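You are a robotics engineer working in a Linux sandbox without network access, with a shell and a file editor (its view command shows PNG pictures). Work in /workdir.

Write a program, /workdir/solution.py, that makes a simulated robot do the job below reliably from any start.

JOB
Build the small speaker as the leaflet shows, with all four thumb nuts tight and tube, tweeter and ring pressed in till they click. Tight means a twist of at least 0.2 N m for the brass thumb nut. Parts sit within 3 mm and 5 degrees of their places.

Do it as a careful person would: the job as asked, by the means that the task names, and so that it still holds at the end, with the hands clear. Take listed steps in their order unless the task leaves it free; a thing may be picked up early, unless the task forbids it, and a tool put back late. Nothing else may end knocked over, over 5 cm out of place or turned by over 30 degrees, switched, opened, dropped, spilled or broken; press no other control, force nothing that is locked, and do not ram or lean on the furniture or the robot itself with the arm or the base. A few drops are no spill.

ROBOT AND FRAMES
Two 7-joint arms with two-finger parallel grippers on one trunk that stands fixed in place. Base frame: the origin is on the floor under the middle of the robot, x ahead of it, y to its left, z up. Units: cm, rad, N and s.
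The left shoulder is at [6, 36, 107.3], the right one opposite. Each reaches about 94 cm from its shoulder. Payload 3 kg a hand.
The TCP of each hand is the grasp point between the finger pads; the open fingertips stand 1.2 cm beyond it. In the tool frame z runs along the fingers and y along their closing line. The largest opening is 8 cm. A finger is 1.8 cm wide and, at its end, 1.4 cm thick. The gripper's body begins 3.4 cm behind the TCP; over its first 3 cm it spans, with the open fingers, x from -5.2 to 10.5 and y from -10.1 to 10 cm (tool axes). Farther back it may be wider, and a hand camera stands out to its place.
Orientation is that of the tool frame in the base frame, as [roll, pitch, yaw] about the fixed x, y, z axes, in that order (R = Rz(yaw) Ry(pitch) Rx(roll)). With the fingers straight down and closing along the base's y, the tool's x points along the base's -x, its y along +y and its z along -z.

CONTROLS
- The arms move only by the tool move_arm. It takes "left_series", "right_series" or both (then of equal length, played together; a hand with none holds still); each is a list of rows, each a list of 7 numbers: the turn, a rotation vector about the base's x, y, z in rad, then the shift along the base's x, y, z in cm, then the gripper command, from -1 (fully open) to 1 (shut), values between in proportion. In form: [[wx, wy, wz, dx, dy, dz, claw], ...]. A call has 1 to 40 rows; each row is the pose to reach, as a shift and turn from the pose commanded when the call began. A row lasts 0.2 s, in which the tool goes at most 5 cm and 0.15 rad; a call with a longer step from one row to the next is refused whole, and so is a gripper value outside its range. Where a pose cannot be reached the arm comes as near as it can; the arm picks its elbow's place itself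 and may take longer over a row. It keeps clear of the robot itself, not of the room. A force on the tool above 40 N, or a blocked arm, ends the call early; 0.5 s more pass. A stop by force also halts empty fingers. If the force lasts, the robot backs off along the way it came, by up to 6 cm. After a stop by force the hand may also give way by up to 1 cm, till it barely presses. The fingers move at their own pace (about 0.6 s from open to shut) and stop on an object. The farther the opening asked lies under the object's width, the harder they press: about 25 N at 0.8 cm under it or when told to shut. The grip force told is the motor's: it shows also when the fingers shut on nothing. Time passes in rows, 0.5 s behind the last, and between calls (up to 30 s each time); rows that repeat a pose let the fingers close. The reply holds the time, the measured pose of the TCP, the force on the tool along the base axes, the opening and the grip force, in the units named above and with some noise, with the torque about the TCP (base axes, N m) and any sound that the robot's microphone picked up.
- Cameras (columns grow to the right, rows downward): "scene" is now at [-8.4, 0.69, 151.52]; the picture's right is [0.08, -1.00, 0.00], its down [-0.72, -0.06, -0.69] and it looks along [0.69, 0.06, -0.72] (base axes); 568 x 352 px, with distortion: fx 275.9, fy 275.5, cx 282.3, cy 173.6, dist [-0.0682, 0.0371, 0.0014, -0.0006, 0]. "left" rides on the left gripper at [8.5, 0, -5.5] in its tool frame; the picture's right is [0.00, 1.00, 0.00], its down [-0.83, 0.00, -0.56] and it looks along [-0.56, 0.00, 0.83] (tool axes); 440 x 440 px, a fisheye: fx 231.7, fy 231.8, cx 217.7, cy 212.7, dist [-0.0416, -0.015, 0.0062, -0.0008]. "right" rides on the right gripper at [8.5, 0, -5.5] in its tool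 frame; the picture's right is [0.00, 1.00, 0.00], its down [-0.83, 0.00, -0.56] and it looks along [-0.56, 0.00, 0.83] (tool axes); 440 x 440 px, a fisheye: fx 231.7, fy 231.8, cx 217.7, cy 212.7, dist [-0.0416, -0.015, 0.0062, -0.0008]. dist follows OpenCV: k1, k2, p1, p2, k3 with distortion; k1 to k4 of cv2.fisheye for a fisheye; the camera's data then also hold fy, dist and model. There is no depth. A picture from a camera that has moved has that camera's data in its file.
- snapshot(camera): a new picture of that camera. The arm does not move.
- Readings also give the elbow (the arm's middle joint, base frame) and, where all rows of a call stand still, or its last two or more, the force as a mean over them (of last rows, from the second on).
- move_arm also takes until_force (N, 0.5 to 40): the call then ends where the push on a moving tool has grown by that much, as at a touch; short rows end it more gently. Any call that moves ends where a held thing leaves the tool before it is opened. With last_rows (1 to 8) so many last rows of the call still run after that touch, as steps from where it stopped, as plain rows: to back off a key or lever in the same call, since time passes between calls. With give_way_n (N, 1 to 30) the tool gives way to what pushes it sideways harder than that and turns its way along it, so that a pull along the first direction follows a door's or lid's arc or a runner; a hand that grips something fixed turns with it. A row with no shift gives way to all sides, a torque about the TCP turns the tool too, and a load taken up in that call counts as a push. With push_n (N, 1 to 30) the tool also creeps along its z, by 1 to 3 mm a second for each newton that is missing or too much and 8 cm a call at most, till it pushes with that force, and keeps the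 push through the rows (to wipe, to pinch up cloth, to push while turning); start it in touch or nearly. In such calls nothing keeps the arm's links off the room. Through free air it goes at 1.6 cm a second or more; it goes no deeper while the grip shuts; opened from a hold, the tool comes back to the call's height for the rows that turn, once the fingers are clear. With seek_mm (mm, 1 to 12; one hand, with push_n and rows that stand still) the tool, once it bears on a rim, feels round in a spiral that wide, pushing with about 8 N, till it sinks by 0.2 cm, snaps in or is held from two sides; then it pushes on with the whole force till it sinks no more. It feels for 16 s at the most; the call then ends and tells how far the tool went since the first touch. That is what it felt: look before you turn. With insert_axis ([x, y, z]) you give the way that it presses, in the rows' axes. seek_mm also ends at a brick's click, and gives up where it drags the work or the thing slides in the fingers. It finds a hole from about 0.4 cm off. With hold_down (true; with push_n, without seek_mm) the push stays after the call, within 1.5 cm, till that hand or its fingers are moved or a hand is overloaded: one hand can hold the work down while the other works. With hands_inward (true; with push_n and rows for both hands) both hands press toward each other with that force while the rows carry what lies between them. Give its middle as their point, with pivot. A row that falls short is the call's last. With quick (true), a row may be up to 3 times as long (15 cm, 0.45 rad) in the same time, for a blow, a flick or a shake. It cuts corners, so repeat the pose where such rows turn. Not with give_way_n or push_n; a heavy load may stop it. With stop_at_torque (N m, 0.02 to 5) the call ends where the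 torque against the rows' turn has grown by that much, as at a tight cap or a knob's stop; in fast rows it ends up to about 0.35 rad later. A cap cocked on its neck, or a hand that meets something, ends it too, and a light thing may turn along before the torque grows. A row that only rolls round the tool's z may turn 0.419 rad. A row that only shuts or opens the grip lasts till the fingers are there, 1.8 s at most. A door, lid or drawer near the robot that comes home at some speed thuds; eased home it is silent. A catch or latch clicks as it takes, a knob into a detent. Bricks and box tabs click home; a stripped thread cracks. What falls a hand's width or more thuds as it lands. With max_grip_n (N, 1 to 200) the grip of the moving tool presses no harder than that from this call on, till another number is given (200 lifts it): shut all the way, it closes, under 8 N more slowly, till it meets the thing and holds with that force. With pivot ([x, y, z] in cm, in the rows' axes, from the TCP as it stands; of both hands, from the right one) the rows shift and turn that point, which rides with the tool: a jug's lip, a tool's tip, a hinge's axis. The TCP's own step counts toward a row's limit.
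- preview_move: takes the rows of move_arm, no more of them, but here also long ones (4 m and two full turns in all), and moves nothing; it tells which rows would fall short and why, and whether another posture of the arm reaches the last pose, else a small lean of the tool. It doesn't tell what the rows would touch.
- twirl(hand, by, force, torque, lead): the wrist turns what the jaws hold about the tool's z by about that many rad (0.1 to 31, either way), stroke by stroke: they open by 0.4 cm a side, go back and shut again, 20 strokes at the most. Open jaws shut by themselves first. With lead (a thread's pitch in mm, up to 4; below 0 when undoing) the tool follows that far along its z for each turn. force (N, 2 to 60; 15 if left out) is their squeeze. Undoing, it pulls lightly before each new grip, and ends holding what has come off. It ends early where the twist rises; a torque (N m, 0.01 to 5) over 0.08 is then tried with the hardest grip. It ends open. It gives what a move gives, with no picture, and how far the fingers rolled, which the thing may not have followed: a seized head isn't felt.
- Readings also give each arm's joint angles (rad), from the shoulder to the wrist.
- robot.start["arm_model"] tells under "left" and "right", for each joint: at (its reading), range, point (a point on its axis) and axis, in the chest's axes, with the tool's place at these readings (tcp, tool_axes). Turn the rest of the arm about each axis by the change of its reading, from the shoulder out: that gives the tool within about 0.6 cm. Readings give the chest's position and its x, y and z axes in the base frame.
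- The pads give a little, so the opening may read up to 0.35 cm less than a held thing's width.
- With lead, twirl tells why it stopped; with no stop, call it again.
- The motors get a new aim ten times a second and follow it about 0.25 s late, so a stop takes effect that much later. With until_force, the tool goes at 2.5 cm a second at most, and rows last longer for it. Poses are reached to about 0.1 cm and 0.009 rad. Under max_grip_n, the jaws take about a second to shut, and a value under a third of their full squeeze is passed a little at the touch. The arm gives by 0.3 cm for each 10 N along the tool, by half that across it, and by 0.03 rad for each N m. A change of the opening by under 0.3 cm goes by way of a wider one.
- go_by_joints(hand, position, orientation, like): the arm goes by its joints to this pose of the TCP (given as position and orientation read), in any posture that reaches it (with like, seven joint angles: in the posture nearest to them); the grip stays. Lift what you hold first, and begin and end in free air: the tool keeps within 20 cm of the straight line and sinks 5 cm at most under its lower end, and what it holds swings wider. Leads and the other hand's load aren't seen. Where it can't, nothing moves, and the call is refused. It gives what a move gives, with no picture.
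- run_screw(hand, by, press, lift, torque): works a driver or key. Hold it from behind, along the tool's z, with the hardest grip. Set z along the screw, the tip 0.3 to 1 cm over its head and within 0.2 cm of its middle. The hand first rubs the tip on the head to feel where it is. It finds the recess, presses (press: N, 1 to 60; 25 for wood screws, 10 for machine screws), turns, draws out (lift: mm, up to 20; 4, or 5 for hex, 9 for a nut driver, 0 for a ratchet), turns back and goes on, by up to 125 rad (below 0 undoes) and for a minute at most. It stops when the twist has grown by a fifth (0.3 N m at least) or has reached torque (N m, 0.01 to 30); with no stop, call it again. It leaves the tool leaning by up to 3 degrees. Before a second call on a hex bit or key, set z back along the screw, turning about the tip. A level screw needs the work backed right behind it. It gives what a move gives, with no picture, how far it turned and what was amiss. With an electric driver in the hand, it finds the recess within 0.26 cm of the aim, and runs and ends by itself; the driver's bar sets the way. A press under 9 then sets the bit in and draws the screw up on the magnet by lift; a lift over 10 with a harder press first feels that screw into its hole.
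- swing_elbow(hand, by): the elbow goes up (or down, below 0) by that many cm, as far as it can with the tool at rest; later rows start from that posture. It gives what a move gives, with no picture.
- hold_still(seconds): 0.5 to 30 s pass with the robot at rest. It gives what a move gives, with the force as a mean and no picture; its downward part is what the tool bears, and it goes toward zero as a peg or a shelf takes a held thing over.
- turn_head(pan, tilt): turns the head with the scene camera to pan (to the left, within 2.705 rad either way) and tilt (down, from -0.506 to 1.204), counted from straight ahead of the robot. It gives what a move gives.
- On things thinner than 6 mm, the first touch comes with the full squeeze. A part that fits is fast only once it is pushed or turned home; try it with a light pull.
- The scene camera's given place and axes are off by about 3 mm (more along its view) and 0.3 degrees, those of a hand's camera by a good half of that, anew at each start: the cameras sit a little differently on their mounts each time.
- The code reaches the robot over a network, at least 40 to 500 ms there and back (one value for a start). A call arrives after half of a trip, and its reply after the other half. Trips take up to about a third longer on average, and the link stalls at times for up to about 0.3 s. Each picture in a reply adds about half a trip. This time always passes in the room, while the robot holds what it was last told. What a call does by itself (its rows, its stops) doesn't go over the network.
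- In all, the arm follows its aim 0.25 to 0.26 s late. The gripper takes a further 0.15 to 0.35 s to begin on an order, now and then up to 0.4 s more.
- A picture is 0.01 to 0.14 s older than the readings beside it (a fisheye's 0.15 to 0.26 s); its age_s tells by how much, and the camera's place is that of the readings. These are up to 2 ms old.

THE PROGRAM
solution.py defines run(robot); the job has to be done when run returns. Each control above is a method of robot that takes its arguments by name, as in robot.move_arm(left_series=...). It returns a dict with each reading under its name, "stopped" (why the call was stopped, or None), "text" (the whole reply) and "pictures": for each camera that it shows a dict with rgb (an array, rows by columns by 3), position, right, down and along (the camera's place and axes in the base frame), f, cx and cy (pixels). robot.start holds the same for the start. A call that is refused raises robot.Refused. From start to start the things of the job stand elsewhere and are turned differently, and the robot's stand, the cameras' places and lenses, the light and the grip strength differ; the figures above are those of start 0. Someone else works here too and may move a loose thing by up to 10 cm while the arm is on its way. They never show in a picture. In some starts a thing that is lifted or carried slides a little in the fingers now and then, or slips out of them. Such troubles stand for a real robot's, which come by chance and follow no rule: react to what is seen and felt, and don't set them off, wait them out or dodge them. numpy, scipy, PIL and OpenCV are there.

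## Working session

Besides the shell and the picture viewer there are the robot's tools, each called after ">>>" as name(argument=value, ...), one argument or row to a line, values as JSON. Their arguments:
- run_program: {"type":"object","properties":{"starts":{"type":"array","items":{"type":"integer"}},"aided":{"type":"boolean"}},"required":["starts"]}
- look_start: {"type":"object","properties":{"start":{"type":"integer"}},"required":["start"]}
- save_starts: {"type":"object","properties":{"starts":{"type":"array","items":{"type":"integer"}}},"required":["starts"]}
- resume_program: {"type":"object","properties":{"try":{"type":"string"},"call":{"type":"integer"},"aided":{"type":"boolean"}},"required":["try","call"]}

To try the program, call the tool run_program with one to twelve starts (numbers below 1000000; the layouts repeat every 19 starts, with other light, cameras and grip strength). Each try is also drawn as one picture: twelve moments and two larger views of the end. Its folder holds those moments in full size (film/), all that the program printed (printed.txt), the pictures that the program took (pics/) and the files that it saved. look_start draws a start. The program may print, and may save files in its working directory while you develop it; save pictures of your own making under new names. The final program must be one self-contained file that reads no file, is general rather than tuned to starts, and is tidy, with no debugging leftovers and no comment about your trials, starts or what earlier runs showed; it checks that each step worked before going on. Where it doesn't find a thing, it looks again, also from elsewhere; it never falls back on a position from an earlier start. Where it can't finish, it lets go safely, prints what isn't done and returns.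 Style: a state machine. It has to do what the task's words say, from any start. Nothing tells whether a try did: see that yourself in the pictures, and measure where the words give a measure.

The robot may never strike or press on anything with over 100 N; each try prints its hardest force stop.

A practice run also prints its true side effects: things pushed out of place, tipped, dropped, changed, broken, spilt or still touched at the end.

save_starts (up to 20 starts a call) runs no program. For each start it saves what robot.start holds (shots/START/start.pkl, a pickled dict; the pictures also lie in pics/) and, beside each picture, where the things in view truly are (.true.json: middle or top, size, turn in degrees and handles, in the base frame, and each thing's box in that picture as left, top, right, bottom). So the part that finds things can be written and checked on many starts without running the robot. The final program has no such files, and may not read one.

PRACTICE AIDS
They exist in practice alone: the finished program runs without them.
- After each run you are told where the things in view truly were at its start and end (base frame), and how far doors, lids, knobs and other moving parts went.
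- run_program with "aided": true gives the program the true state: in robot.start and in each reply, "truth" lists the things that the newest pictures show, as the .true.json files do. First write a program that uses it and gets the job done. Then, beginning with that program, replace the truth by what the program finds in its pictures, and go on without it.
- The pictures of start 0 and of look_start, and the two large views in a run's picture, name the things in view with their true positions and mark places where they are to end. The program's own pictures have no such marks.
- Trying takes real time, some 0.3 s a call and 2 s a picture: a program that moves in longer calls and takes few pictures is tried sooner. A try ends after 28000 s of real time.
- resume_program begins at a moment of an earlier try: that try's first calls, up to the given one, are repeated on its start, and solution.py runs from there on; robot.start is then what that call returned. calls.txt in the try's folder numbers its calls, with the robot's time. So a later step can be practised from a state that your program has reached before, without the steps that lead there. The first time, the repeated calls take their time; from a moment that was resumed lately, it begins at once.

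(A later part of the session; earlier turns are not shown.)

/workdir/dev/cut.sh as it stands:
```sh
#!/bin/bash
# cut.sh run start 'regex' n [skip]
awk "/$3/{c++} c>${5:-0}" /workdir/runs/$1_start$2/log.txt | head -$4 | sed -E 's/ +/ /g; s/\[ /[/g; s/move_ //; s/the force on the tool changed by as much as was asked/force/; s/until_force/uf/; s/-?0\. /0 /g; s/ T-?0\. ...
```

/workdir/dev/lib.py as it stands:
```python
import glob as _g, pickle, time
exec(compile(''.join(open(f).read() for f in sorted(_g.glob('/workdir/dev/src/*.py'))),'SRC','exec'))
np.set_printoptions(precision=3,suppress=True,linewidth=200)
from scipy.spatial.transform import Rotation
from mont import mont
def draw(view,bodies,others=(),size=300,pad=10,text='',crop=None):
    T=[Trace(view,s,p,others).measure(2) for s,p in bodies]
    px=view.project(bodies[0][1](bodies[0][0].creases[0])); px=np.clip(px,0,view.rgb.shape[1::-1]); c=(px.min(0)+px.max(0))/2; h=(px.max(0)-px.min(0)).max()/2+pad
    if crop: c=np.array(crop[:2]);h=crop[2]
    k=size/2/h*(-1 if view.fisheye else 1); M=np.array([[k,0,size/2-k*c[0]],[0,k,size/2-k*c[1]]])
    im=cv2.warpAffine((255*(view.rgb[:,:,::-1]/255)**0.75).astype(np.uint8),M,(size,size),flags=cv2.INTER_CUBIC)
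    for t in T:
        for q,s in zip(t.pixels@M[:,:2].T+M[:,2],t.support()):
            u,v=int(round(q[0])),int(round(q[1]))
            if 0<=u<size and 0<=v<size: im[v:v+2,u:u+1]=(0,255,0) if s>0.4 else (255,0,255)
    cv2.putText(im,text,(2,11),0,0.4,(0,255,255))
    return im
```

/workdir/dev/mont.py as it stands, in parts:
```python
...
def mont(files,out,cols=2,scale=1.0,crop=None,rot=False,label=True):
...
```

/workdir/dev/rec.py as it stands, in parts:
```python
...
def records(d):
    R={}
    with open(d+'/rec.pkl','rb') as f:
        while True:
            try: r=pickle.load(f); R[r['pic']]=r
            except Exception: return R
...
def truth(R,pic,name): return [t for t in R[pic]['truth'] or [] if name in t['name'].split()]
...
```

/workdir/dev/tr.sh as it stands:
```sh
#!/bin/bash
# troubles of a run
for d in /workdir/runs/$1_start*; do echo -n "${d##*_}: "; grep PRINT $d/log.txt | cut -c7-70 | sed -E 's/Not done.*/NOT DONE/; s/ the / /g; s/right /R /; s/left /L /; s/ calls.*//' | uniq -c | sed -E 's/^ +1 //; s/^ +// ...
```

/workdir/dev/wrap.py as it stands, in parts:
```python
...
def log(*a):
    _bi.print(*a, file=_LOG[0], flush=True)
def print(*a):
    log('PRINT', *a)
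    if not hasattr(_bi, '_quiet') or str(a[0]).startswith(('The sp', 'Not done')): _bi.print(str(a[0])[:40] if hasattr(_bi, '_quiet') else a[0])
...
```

>>> run_program(
  starts=[404,409,412,413,414,415,416,417],
  aided=true,
)

```text
start 404: the program ran to its end; ended at 457 s after 171 calls; force stops 0; side effects: none; picture: runs/038_start404/film.png
truly, at the start (base frame, cm): open speaker cabinet middle [80.6, -4.5, 79.3], turned -89.0 degrees; crossover board middle [63.6, 39.9, 73.9], turned -160.0 degrees; speaker baffle middle [63.1, -4.6, 74.9], turned -89.0 degrees; damping pad middle [69.4, 14.4, 75.0], turned 168.0 degrees; fibre gasket middle [81.3, 28.0, 74.6], turned -89.0 degrees; small woofer middle [81.9, 17.0, 76.0], turned -86.0 degrees; damping pad middle [72.0, -40.4, 75.0], turned -10.0 degrees; fibre gasket middle [81.9, -37.0, 74.6], turned -89.0 degrees; small woofer middle [79.8, -26.3, 76.0], turned -175.0 degrees; brass thumb nut middle [76.0, 34.5, 74.0], turned 30.0 degrees; brass thumb nut middle [55.9, 22.9, 74.5], turned 18.0 degrees; brass thumb nut middle [55.2, -37.2, 74.1], turned 84.0 degrees; brass thumb nut middle [73.6, -33.5, 74.5], turned -75.0 degrees; dome tweeter middle [57.6, -22.8, 75.6], turned -102.0 degrees; waveguide ring middle [66.5, -27.3, 74.4], turned -114.0 degrees; bass tube middle [81.9, 38.8, 74.6], turned -164.0 degrees
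truly, at the end (base frame, cm): open speaker cabinet middle [80.6, -4.5, 79.3], turned -89.0 degrees; crossover board middle [63.6, 39.9, 73.9], turned -160.0 degrees; speaker baffle middle [79.1, -5.7, 85.1], turned -85.0 degrees; damping pad middle [69.4, 14.4, 75.0], turned 168.0 degrees; fibre gasket middle [81.3, 28.0, 74.6], turned -89.0 degrees; small woofer middle [81.9, 17.0, 76.0], turned -86.0 degrees; damping pad middle [72.0, -40.4, 75.0], turned -10.0 degrees; fibre gasket middle [81.9, -37.0, 74.6], turned -89.0 degrees; small woofer middle [79.8, -26.3, 76.0], turned -175.0 degrees; brass thumb nut middle [76.0, 34.5, 74.0], turned 30.0 degrees; brass thumb nut middle [55.9, 22.9, 74.5], turned 18.0 degrees; brass thumb nut middle [55.2, -37.2, 74.1], turned 84.0 degrees; brass thumb nut middle [73.6, -33.5, 74.5], turned -75.0 degrees; dome tweeter middle [57.6, -22.8, 75.6], turned -102.0 degrees; waveguide ring middle [66.5, -27.3, 74.4], turned -114.0 degrees; bass tube middle [81.9, 38.8, 74.6], turned -164.0 degrees
Not done: baffle, right gasket, left gas

start 409: the program ran to its end; ended at 329 s after 167 calls; force stops 0; side effects: none; picture: runs/038_start409/film.png
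truly, at the start (base frame, cm): open speaker cabinet middle [76.5, -2.7, 79.3], turned -90.0 degrees; crossover board middle [65.7, 29.5, 74.7], turned -4.0 degrees; speaker baffle middle [59.0, -2.7, 74.9], turned -90.0 degrees; damping pad middle [69.0, 37.9, 74.7], turned 43.0 degrees; fibre gasket middle [77.5, 29.8, 74.6], turned -90.0 degrees; small woofer middle [78.0, 18.8, 76.0], turned -87.0 degrees; damping pad middle [64.1, -29.2, 75.0], turned -62.0 degrees; fibre gasket middle [77.5, -35.2, 74.6], turned -90.0 degrees; small woofer middle [78.0, -24.2, 76.0], turned -93.0 degrees; brass thumb nut middle [56.5, 39.5, 73.7], turned -135.0 degrees; brass thumb nut middle [55.5, 26.2, 74.5], turned 19.0 degrees; brass thumb nut middle [50.6, -33.1, 74.0], turned 150.0 degrees; brass thumb nut middle [66.6, -46.0, 73.7], turned -151.0 degrees; dome tweeter middle [66.0, -40.1, 75.6], turned -88.0 degrees; waveguide ring middle [56.5, -45.3, 73.6], turned 174.0 degrees; bass tube middle [67.1, 22.3, 76.0], turned 18.0 degrees
truly, at the end (base frame, cm): open speaker cabinet middle [76.5, -2.7, 79.3], turned -90.0 degrees; crossover board middle [65.7, 29.5, 74.7], turned -4.0 degrees; speaker baffle middle [65.7, -1.9, 78.7], turned -90.0 degrees; damping pad middle [69.0, 37.9, 74.7], turned 43.0 degrees; fibre gasket middle [77.5, 29.8, 74.6], turned -90.0 degrees; small woofer middle [78.0, 18.8, 76.0], turned -87.0 degrees; damping pad middle [64.1, -29.2, 75.0], turned -62.0 degrees; fibre gasket middle [77.5, -35.2, 74.6], turned -90.0 degrees; small woofer middle [78.0, -24.2, 76.0], turned -93.0 degrees; brass thumb nut middle [56.5, 39.5, 73.7], turned -135.0 degrees; brass thumb nut middle [55.5, 26.2, 74.5], turned 19.0 degrees; brass thumb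 nut middle [50.6, -33.1, 74.0], turned 150.0 degrees; brass thumb nut middle [66.6, -46.0, 73.7], turned -151.0 degrees; dome tweeter middle [66.0, -40.1, 75.6], turned -88.0 degrees; waveguide ring middle [56.5, -45.3, 73.6], turned 174.0 degrees; bass tube middle [67.1, 22.3, 76.0], turned 18.0 degrees
Not done: baffle, right gasket, left gas

start 412: the program ran to its end; ended at 350 s after 166 calls; force stops 0; side effects: none; picture: runs/038_start412/film.png
truly, at the start (base frame, cm): open speaker cabinet middle [76.5, 2.3, 79.3], turned -90.0 degrees; crossover board middle [60.3, 31.5, 74.7], turned -75.0 degrees; speaker baffle middle [59.0, 2.3, 74.9], turned -90.0 degrees; damping pad middle [62.8, 22.8, 75.0], turned 143.0 degrees; fibre gasket middle [77.5, 34.8, 74.6], turned -90.0 degrees; small woofer middle [81.1, 24.1, 76.0], turned 99.0 degrees; damping pad middle [53.9, -38.7, 74.7], turned 32.0 degrees; fibre gasket middle [77.5, -30.2, 74.6], turned -90.0 degrees; small woofer middle [78.0, -19.2, 76.0], turned -93.0 degrees; brass thumb nut middle [71.5, 28.0, 74.5], turned 2.0 degrees; brass thumb nut middle [62.1, 41.3, 74.0], turned 8.0 degrees; brass thumb nut middle [83.8, -38.9, 73.7], turned 0.0 degrees; brass thumb nut middle [88.9, -26.7, 74.2], turned 97.0 degrees; dome tweeter middle [65.5, -37.9, 75.1], turned -68.0 degrees; waveguide ring middle [65.5, -24.2, 74.4], turned -35.0 degrees; bass tube middle [54.2, 43.9, 75.2], turned 162.0 degrees
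truly, at the end (base frame, cm): open speaker cabinet middle [76.5, 2.3, 79.3], turned -90.0 degrees; crossover board middle [60.3, 31.5, 74.7], turned -75.0 degrees; speaker baffle middle [66.7, 2.8, 79.1], turned -90.0 degrees; damping pad middle [62.8, 22.8, 75.0], turned 143.0 degrees; fibre gasket middle [77.5, 34.8, 74.6], turned -90.0 degrees; small woofer middle [81.1, 24.1, 76.0], turned 99.0 degrees; damping pad middle [53.9, -38.7, 74.7], turned 32.0 degrees; fibre gasket middle [77.5, -30.2, 74.6], turned -90.0 degrees; small woofer middle [78.0, -19.2, 76.0], turned -93.0 degrees; brass thumb nut middle [71.5, 28.0, 74.5], turned 2.0 degrees; brass thumb nut middle [62.1, 41.3, 74.0], turned 8.0 degrees; brass thumb nut middle [83.8, -38.9, 73.7], turned 0.0 degrees; brass thumb nut middle [88.9, -26.7, 74.2], turned 97.0 degrees; dome tweeter middle [65.5, -37.9, 75.1], turned -68.0 degrees; waveguide ring middle [65.5, -24.2, 74.4], turned -35.0 degrees; bass tube middle [54.2, 43.9, 75.2], turned 162.0 degrees
Not done: baffle, right gasket, left gas

start 413: the program ran to its end; ended at 341 s after 167 calls; force stops 0; side effects: none; picture: runs/038_start413/film.png
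truly, at the start (base frame, cm): open speaker cabinet middle [71.5, 2.3, 79.3], turned -90.0 degrees; crossover board middle [72.2, 44.9, 73.9], turned -55.0 degrees; speaker baffle middle [54.0, 2.3, 74.9], turned -90.0 degrees; damping pad middle [62.3, 25.5, 75.0], turned -47.0 degrees; fibre gasket middle [72.5, 34.8, 74.6], turned -90.0 degrees; small woofer middle [73.0, 23.8, 76.0], turned -87.0 degrees; damping pad middle [58.1, -40.6, 74.2], turned 10.0 degrees; fibre gasket middle [72.5, -30.2, 74.6], turned -90.0 degrees; small woofer middle [75.0, -19.0, 76.0], turned -65.0 degrees; brass thumb nut middle [45.6, 25.9, 74.1], turned 141.0 degrees; brass thumb nut middle [61.2, 39.5, 74.5], turned -41.0 degrees; brass thumb nut middle [56.6, -16.1, 74.5], turned 110.0 degrees; brass thumb nut middle [51.5, -37.9, 73.7], turned 34.0 degrees; dome tweeter middle [73.8, -38.2, 74.8], turned 151.0 degrees; waveguide ring middle [63.2, -28.7, 74.4], turned 3.0 degrees; bass tube middle [54.4, 44.8, 74.6], turned -9.0 degrees
truly, at the end (base frame, cm): open speaker cabinet middle [71.5, 2.3, 79.3], turned -90.0 degrees; crossover board middle [72.2, 44.9, 73.9], turned -55.0 degrees; speaker baffle middle [63.2, 1.3, 79.3], turned -90.0 degrees; damping pad middle [62.3, 25.5, 75.0], turned -47.0 degrees; fibre gasket middle [72.5, 34.8, 74.6], turned -90.0 degrees; small woofer middle [73.0, 23.8, 76.0], turned -87.0 degrees; damping pad middle [58.1, -40.6, 74.2], turned 10.0 degrees; fibre gasket middle [72.5, -30.2, 74.6], turned -90.0 degrees; small woofer middle [75.0, -19.0, 76.0], turned -65.0 degrees; brass thumb nut middle [45.6, 25.9, 74.1], turned 141.0 degrees; brass thumb nut middle [61.2, 39.5, 74.5], turned -41.0 degrees; brass thumb nut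 middle [56.6, -16.1, 74.5], turned 110.0 degrees; brass thumb nut middle [51.5, -37.9, 73.7], turned 34.0 degrees; dome tweeter middle [73.8, -38.2, 74.8], turned 151.0 degrees; waveguide ring middle [63.2, -28.7, 74.4], turned 3.0 degrees; bass tube middle [54.4, 44.8, 74.6], turned -9.0 degrees
Not done: baffle, right gasket, left gas

start 414: the program ran to its end; ended at 687 s after 305 calls; force stops 0; side effects: none; picture: runs/038_start414/film.png
truly, at the start (base frame, cm): open speaker cabinet middle [81.5, 7.3, 79.3], turned -90.0 degrees; crossover board middle [59.7, 46.0, 74.6], turned 15.0 degrees; speaker baffle middle [64.0, 7.3, 74.9], turned -90.0 degrees; damping pad middle [72.9, 49.0, 74.2], turned 178.0 degrees; fibre gasket middle [82.5, 39.8, 74.6], turned -90.0 degrees; small woofer middle [83.0, 28.8, 76.0], turned -87.0 degrees; damping pad middle [70.0, -14.2, 75.0], turned -86.0 degrees; fibre gasket middle [82.5, -25.2, 74.6], turned -90.0 degrees; small woofer middle [83.0, -14.2, 76.0], turned -93.0 degrees; brass thumb nut middle [73.4, 39.1, 74.5], turned -162.0 degrees; brass thumb nut middle [65.6, 31.1, 74.5], turned 83.0 degrees; brass thumb nut middle [55.7, -18.3, 74.1], turned -38.0 degrees; brass thumb nut middle [67.1, -20.6, 74.5], turned -121.0 degrees; dome tweeter middle [65.5, -35.5, 74.8], turned 48.0 degrees; waveguide ring middle [70.2, -26.8, 74.4], turned 155.0 degrees; bass tube middle [70.7, 30.1, 76.0], turned 63.0 degrees
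truly, at the end (base frame, cm): open speaker cabinet middle [81.5, 7.3, 79.3], turned -90.0 degrees; crossover board middle [59.7, 46.0, 74.6], turned 15.0 degrees; speaker baffle middle [71.4, 7.3, 79.0], turned -88.0 degrees; damping pad middle [72.9, 49.0, 74.2], turned 178.0 degrees; fibre gasket middle [82.5, 39.8, 74.6], turned -90.0 degrees; small woofer middle [83.0, 28.8, 76.0], turned -87.0 degrees; damping pad middle [70.0, -14.2, 75.0], turned -86.0 degrees; fibre gasket middle [82.5, -25.2, 74.6], turned -90.0 degrees; small woofer middle [83.0, -14.2, 76.0], turned -93.0 degrees; brass thumb nut middle [73.4, 39.1, 74.5], turned -162.0 degrees; brass thumb nut middle [65.6, 31.1, 74.5], turned 83.0 degrees; brass thumb nut middle [55.7, -18.3, 74.1], turned -38.0 degrees; brass thumb nut middle [67.1, -20.6, 74.5], turned -121.0 degrees; dome tweeter middle [65.5, -35.5, 74.8], turned 48.0 degrees; waveguide ring middle [70.2, -26.8, 74.4], turned 155.0 degrees; bass tube middle [70.7, 30.1, 76.0], turned 63.0 degrees
Not done: baffle, right gasket, left gas

start 415: the program ran to its end; ended at 326 s after 166 calls; force stops 0; side effects: none; picture: runs/038_start415/film.png
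truly, at the start (base frame, cm): open speaker cabinet middle [76.2, 5.5, 79.3], turned -91.0 degrees; crossover board middle [66.3, 41.5, 74.7], turned 156.0 degrees; speaker baffle middle [58.7, 5.7, 74.9], turned -91.0 degrees; damping pad middle [64.9, 27.1, 75.0], turned -95.0 degrees; fibre gasket middle [77.5, 38.0, 74.6], turned -91.0 degrees; small woofer middle [77.9, 27.0, 76.0], turned -88.0 degrees; damping pad middle [64.5, -15.9, 75.0], turned -87.0 degrees; fibre gasket middle [76.9, -27.0, 74.6], turned -91.0 degrees; small woofer middle [77.5, -16.0, 76.0], turned -94.0 degrees; brass thumb nut middle [87.0, 24.2, 74.5], turned 115.0 degrees; brass thumb nut middle [55.2, 33.9, 74.5], turned 39.0 degrees; brass thumb nut middle [59.4, -29.9, 74.5], turned 77.0 degrees; brass thumb nut middle [54.5, -26.2, 74.5], turned 146.0 degrees; dome tweeter middle [64.7, -24.8, 75.6], turned -179.0 degrees; waveguide ring middle [52.5, -33.1, 74.2], turned -111.0 degrees; bass tube middle [58.6, 41.6, 76.0], turned 135.0 degrees
truly, at the end (base frame, cm): open speaker cabinet middle [76.2, 5.5, 79.3], turned -91.0 degrees; crossover board middle [66.3, 41.5, 74.7], turned 156.0 degrees; speaker baffle middle [65.9, 6.1, 79.0], turned -93.0 degrees; damping pad middle [64.9, 27.1, 75.0], turned -95.0 degrees; fibre gasket middle [77.5, 38.0, 74.6], turned -91.0 degrees; small woofer middle [77.9, 27.0, 76.0], turned -88.0 degrees; damping pad middle [64.5, -15.9, 75.0], turned -87.0 degrees; fibre gasket middle [76.9, -27.0, 74.6], turned -91.0 degrees; small woofer middle [77.5, -16.0, 76.0], turned -94.0 degrees; brass thumb nut middle [87.0, 24.2, 74.5], turned 115.0 degrees; brass thumb nut middle [55.2, 33.9, 74.5], turned 39.0 degrees; brass thumb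 nut middle [59.4, -29.9, 74.5], turned 77.0 degrees; brass thumb nut middle [54.5, -26.2, 74.5], turned 146.0 degrees; dome tweeter middle [64.7, -24.8, 75.6], turned -179.0 degrees; waveguide ring middle [52.5, -33.1, 74.2], turned -111.0 degrees; bass tube middle [58.6, 41.6, 76.0], turned 135.0 degrees
Not done: baffle, right gasket, left gas

start 416: the program ran to its end; ended at 518 s after 259 calls; force stops 0; side effects: none; picture: runs/038_start416/film.png
truly, at the start (base frame, cm): open speaker cabinet middle [76.5, -12.7, 79.3], turned -90.0 degrees; crossover board middle [81.6, 28.6, 74.4], turned 144.0 degrees; speaker baffle middle [59.0, -12.7, 74.9], turned -90.0 degrees; damping pad middle [61.6, 30.2, 74.2], turned 8.0 degrees; fibre gasket middle [77.5, 19.8, 74.6], turned -90.0 degrees; small woofer middle [78.0, 8.8, 76.0], turned -87.0 degrees; damping pad middle [66.7, -37.7, 75.0], turned -116.0 degrees; fibre gasket middle [77.5, -45.2, 74.6], turned -90.0 degrees; small woofer middle [81.2, -38.0, 76.0], turned 92.0 degrees; brass thumb nut middle [57.3, 17.7, 74.5], turned 102.0 degrees; brass thumb nut middle [52.8, 10.5, 74.5], turned -37.0 degrees; brass thumb nut middle [61.2, -55.0, 73.7], turned -4.0 degrees; brass thumb nut middle [70.8, -53.9, 73.7], turned 55.0 degrees; dome tweeter middle [55.0, -32.5, 75.6], turned -168.0 degrees; waveguide ring middle [57.6, -44.3, 74.4], turned 35.0 degrees; bass tube middle [73.5, 29.9, 75.2], turned -107.0 degrees
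truly, at the end (base frame, cm): open speaker cabinet middle [71.6, -13.0, 79.3], turned -90.0 degrees; crossover board middle [81.6, 28.6, 74.4], turned 144.0 degrees; speaker baffle middle [71.5, -13.1, 82.2], turned -90.0 degrees; damping pad middle [61.6, 30.2, 74.2], turned 8.0 degrees; fibre gasket middle [71.4, -4.6, 82.8], turned 90.0 degrees; small woofer middle [56.0, 3.4, 76.0], turned -120.0 degrees; damping pad middle [66.7, -37.7, 75.0], turned -116.0 degrees; fibre gasket middle [71.6, -21.6, 82.8], turned -90.0 degrees; small woofer middle [65.0, 18.4, 76.0], turned -60.0 degrees; brass thumb nut middle [57.3, 17.7, 74.5], turned 102.0 degrees; brass thumb nut middle [52.8, 10.5, 74.5], turned -37.0 degrees; brass thumb nut middle [61.2, -55.0, 73.7], turned -4.0 degrees; brass thumb nut middle [70.8, -53.9, 73.7], turned 55.0 degrees; dome tweeter middle [55.0, -32.5, 75.6], turned -168.0 degrees; waveguide ring middle [57.6, -44.3, 74.4], turned 35.0 degrees; bass tube middle [73.5, 29.9, 75.2], turned -107.0 degrees
The speaker is built.

start 417: the program ran to its end; ended at 399 s after 198 calls; force stops 0; side effects: none; picture: runs/038_start417/film.png
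truly, at the start (base frame, cm): open speaker cabinet middle [76.5, -2.7, 79.3], turned -90.0 degrees; crossover board middle [66.7, 28.3, 74.7], turned -141.0 degrees; speaker baffle middle [59.0, -2.7, 74.9], turned -90.0 degrees; damping pad middle [62.7, 17.7, 75.0], turned -6.0 degrees; fibre gasket middle [77.5, 29.8, 74.6], turned -90.0 degrees; small woofer middle [76.1, 18.4, 76.0], turned 97.0 degrees; damping pad middle [64.2, -43.4, 74.7], turned 68.0 degrees; fibre gasket middle [77.5, -35.2, 74.6], turned -90.0 degrees; small woofer middle [82.9, -26.1, 76.0], turned -113.0 degrees; brass thumb nut middle [53.3, 18.6, 74.5], turned 153.0 degrees; brass thumb nut middle [56.0, 23.0, 74.5], turned 180.0 degrees; brass thumb nut middle [53.2, -24.2, 74.5], turned -157.0 degrees; brass thumb nut middle [52.7, -44.6, 73.7], turned -152.0 degrees; dome tweeter middle [60.5, -31.1, 75.6], turned -89.0 degrees; waveguide ring middle [60.1, -23.3, 74.4], turned -107.0 degrees; bass tube middle [55.4, 33.6, 76.0], turned -65.0 degrees
truly, at the end (base frame, cm): open speaker cabinet middle [71.9, -2.7, 79.3], turned -90.0 degrees; crossover board middle [66.7, 28.3, 74.7], turned -141.0 degrees; speaker baffle middle [71.9, -2.7, 82.2], turned -90.0 degrees; damping pad middle [62.7, 17.7, 75.0], turned -6.0 degrees; fibre gasket middle [71.9, 5.9, 82.8], turned -90.0 degrees; small woofer middle [76.1, 18.4, 76.0], turned 97.0 degrees; damping pad middle [64.2, -43.4, 74.7], turned 68.0 degrees; fibre gasket middle [72.0, -11.2, 82.8], turned -90.0 degrees; small woofer middle [78.0, -23.8, 76.0], turned -111.0 degrees; brass thumb nut middle [53.3, 18.6, 74.5], turned 153.0 degrees; brass thumb nut middle [56.0, 23.0, 74.5], turned 180.0 degrees; brass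 thumb nut middle [53.2, -24.2, 74.5], turned -157.0 degrees; brass thumb nut middle [52.7, -44.6, 73.7], turned -152.0 degrees; dome tweeter middle [60.5, -31.1, 75.6], turned -89.0 degrees; waveguide ring middle [60.1, -23.3, 74.4], turned -107.0 degrees; bass tube middle [55.4, 33.6, 76.0], turned -65.0 degrees
The speaker is built.
```

```bash
cd /workdir; dev/tr.sh 038 | cut -c1-330; for s in 404 414; do dev/cut.sh 038 $s 'FORCED baffle' 400 | grep -E "sight|grasp|PRINT|part " | head -14; done
```

```text
start404: 2 FORCED baffle;baffle: a baffle is nowhere to be seen;8 baffle: cabinet had to be looked for;NOT DONE;t 456; slides 0 setdowns 0 nudges 0 seeks 0 
start409: FORCED baffle;11 baffle: baffle cannot be gripped as it lies;NOT DONE;t 329; slides 0 setdowns 0 nudges 0 seeks 0 
start412: FORCED baffle;11 baffle: baffle cannot be gripped as it lies;NOT DONE;t 350; slides 0 setdowns 0 nudges 0 seeks 0 
start413: FORCED baffle;11 baffle: baffle cannot be gripped as it lies;NOT DONE;t 341; slides 0 setdowns 0 nudges 0 seeks 0 
start414: FORCED baffle;2 baffle: baffle cannot be gripped as it lies;baffle: baffle is not where it was;baffle: baffle cannot be gripped as it lies;baffle: baffle is not where it was;baffle: baffle cannot be gripped as it lies;baffle: baffle is not where it was;baffle: baffle cannot be gripped as it lies;baffle: baffle is not w
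start415: FORCED baffle;11 baffle: baffle cannot be gripped as it lies;NOT DONE;t 326; slides 0 setdowns 0 nudges 0 seeks 0 
start416: 2 FORCED baffle;2 FORCED gasket;The speaker is built.;t 518; slides 3 setdowns 4 nudges 0 seeks 1 thud 
start417: 2 FORCED baffle;2 FORCED gasket;The speaker is built.;t 398; slides 1 setdowns 0 nudges 0 seeks 0 
PRINT FORCED baffle
 part baffle [80.78 -3.73 84.81] yaw-1 tilt0.0
 grasp right [75.54 -3.63 86.16] lean,yaw -0.0 -0.0 1.55 open 3.1 direct True cost 0.22 baffle
 sight True baffle [80.74 -3.73 84.85] yaw-1 tilt0.0 ERR [-0.06 -0.03 0.1 ] tilt 0 dyaw -0
 grasp right [75.51 -3.64 86.2 ] lean,yaw -0.0 -0.0 1.55 open 3.1 direct True cost 0.02 baffle
PRINT FORCED baffle
 part baffle None
PRINT baffle: a baffle is nowhere to be seen
PRINT baffle: the cabinet had to be looked for
PRINT baffle: the cabinet had to be looked for
PRINT baffle: the cabinet had to be looked for
PRINT baffle: the cabinet had to be looked for
PRINT baffle: the cabinet had to be looked for
PRINT baffle: the cabinet had to be looked for
PRINT FORCED baffle
 part baffle None
 part baffle [71.6 7.28 78.72] yaw-177 tilt40.6
 grasp left [74.7 7.47 83.16] lean,yaw 0.0 -0.71 -1.54 open 3.1 direct True cost 0.96 baffle
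 sight True baffle [71.6 7.3 78.75] yaw3 tilt40.4 ERR [-0.09 0 0.1 ] tilt 41 dyaw 1
PRINT baffle: the baffle cannot be gripped as it lies
 sight True baffle [71.59 7.3 78.76] yaw3 tilt40.4 ERR [-0.1 0 0.1] tilt 41 dyaw 1
PRINT baffle: the baffle cannot be gripped as it lies
 sight False 
PRINT baffle: the baffle is not where it was
 part baffle [71.61 7.31 78.7 ] yaw-177 tilt40.5
 grasp left [74.72 7.49 83.12] lean,yaw -0.0 -0.71 -1.54 open 3.1 direct True cost 0.95 baffle
 sight True baffle [71.61 7.29 78.73] yaw3 tilt40.4 ERR [-0.09 -0.01 0.07] tilt 41 dyaw 1
PRINT baffle: the baffle cannot be gripped as it lies
```

```bash
cd /workdir/dev; cat > t.py <<'E'
from rec import *
ims=[]
for s in (404,409,412,413,414,415):
    d='../runs/038_start%d'%s; R=records(d)
    L=open(d+'/log.txt').read().split('FORCED baffle')[-1]
    pics=[int(x) for x in re.findall(r' pic (\d+)',L)[:2]]
    print(s,pics,[ (t['centre'],t['yaw'],t['tilt']) for t in truth(R,pics[0],'baffle')])
    for p in pics: ims.append(cv2.imdecode(R[p]['png'],1)[::-1,::-1,::-1].copy())
mont(ims,'/tmp/m.png',4,0.8)
E
OMP_NUM_THREADS=1 python t.py
```

```text
404 [26, 27] [([79.1, -5.7, 85.1], -85.0, 16)]
409 [22, 23] [([65.7, -1.9, 78.7], -90.0, 39)]
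412 [22, 23] [([66.7, 2.8, 79.1], -90.0, 43)]
413 [22, 23] [([63.2, 1.3, 79.3], -90.0, 58)]
414 [22, 23] [([71.4, 7.3, 79.0], -88.0, 41)]
415 [22, 23] [([65.9, 6.1, 79.0], -93.0, 40)]
```

View /tmp/m.png

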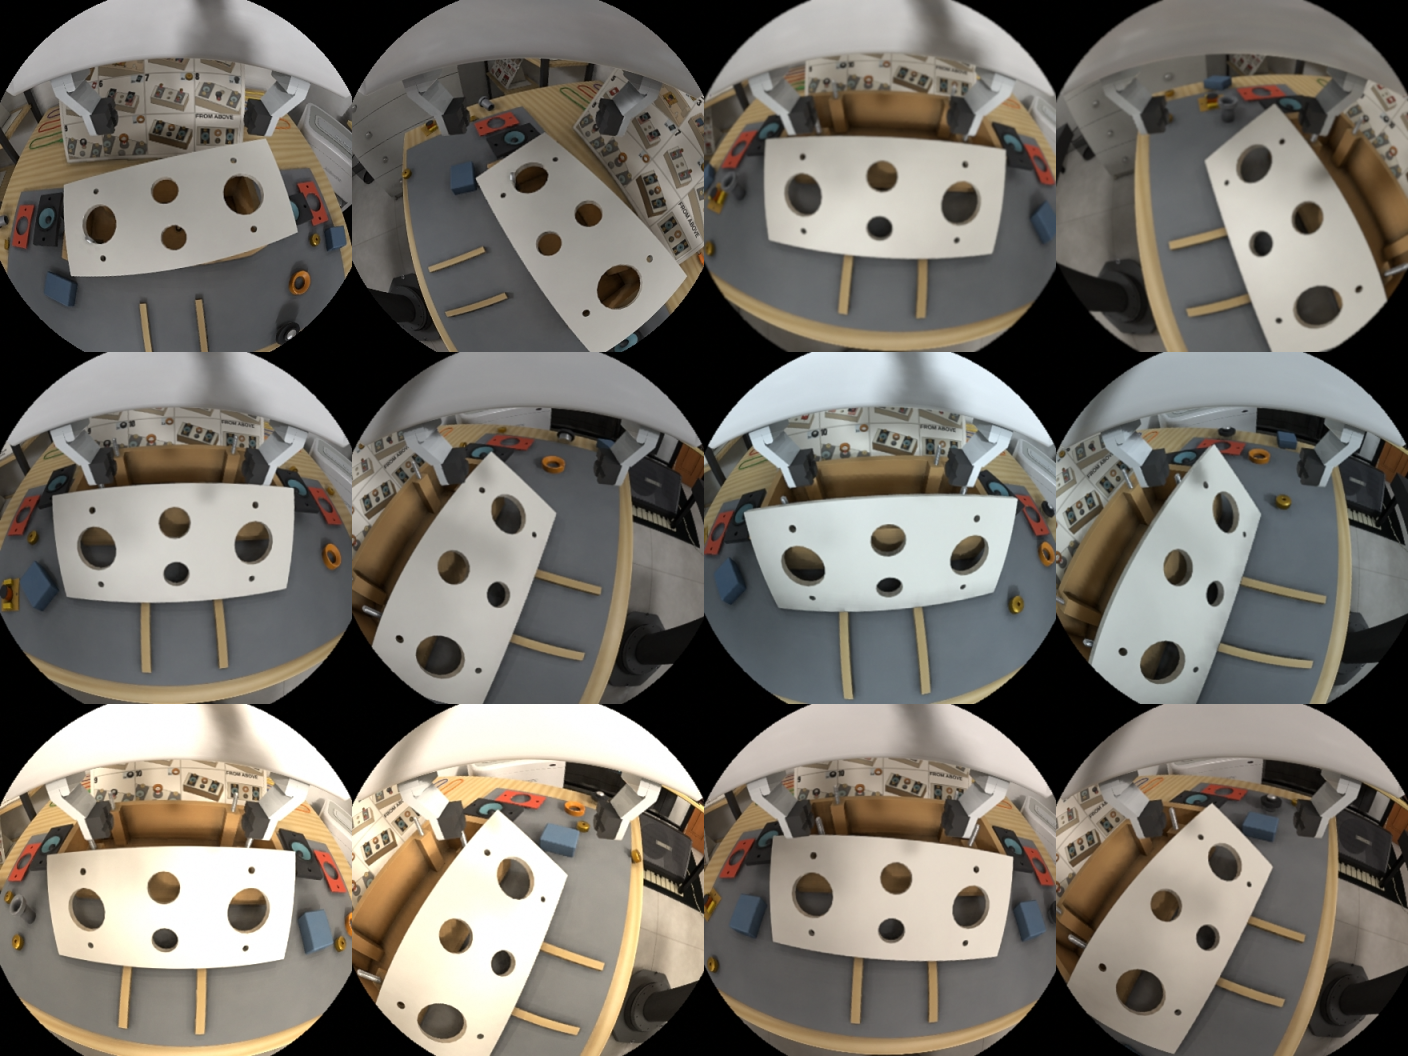

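```bash
cd /workdir/dev; grep -n "holds\|\.grip\b" src/*.py fake.py wrap.py | grep -v "arm.grip\|idle.grip\|taker.grip" | cut -c1-170; grep -n "^LEVEL\|^LOOSE" src/*.py; sed -n 1,104p src/10_geometry.py | grep -n "def \|^[A-Z]"
```

```text
src/20_solids.py:49:        """Number (from 1) of the last shape that holds each point."""
src/50_search.py:10:    Its holds are (width, height, spins) of the proper grip, then of spare ones that serve to set it upright."""
src/50_search.py:17:        self.grip = Pose(UP * grip_z, DOWN)
src/50_search.py:18:        self.holds = [(width, grip_z, LENGTHWISE if lies else ANY_SPIN), *spare]
src/50_search.py:183:KINDS["baffle"].grip = standing([-5.24, 0, 0], QUARTER) @ KINDS["baffle"].grip
src/75_plans.py:76:    return max((giver.pose @ giver.held @ kind.grip @ Pose(R=spin) for spin in kind.holds[0][2]), key=merit)
src/75_plans.py:148:            place = bench.cabinet @ step.place @ step.kind.grip
src/75_plans.py:176:        holds = [(standing([-5.65, 0, RIM], QUARTER) @ Pose(R=DOWN), 3.3)]
src/75_plans.py:179:            holds = [(step.place @ step.kind.grip, step.kind.width + 1.1) for step in bench.steps if step.kind.solid is solid]
src/75_plans.py:180:        holds = [(arm, grip @ standing([0, 0, 0], spin), opening)
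src/75_plans.py:181:                 for arm, (grip, opening), spin in itertools.product(self.arms, holds, (0, math.pi))]
src/75_plans.py:182:        return [(arm, grip, opening) for arm, grip, opening in holds if arm.reaches(bench.cabinet @ grip)]
src/75_plans.py:191:        for number, (width, height, spins) in enumerate(kind.holds):
src/75_plans.py:192:            pinch = base @ kind.grip.at_height(height) @ PINCH
src/75_plans.py:245:            place = (bench.cabinet @ step.place @ kind.grip).shifted(stands.shifts)
src/75_plans.py:287:        holds = sorted(itertools.product((0, -0.6, 0.6, -1.2, 1.2), (0, -0.7, 0.7, -1.3, 1.3), np.arange(-0.6, 0.61, 0.1)), key=norm)
src/75_plans.py:288:        for share, margin, (x, y, yaw) in itertools.product((1, 0.5, 0.25), (0.25, 0), holds):
src/75_plans.py:301:        grips = Pose(spots + kind.grip.p, DOWN)
src/80_job.py:298:            self.goal = tool_pose(self.place(UP * off.p[2] + self.step.kind.grip.p))
src/80_job.py:529:        lowest = self.place(kind.grip.p)[2]
src/40_fit.py:75:LOOSE = stiffness(1.0, 0.4)
src/40_fit.py:76:LEVEL = stiffness(1.0, (0.001, 0.001, 0.4))
12:EX, EY, UP = np.eye(3)
13:DOWN = np.diag([-1.0, 1.0, -1.0])
14:QUARTER = math.pi / 2
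17:def turn(vector):
21:def turn_of(matrix):
25:def norm(v):
29:def unit(v):
33:def flat(v):
37:def wrap(angle, period=2 * math.pi):
41:def swing(a, b):
50:    def __init__(self, p=(0, 0, 0), R=None):
54:    def __matmul__(self, other):
57:    def __call__(self, points):
60:    def local(self, points):
63:    def inverse(self):
66:    def shifted(self, by):
69:    def turned(self, by):
72:    def at_height(self, z):
75:    def levelled(self):
78:    def angle_to(self, other):
81:    def distance_to(self, other):
85:    def toward(self, other, share):
89:    def axis(self):
93:    def yaw(self):
97:    def tilt(self):
101:def standing(p, yaw=0.0):
```

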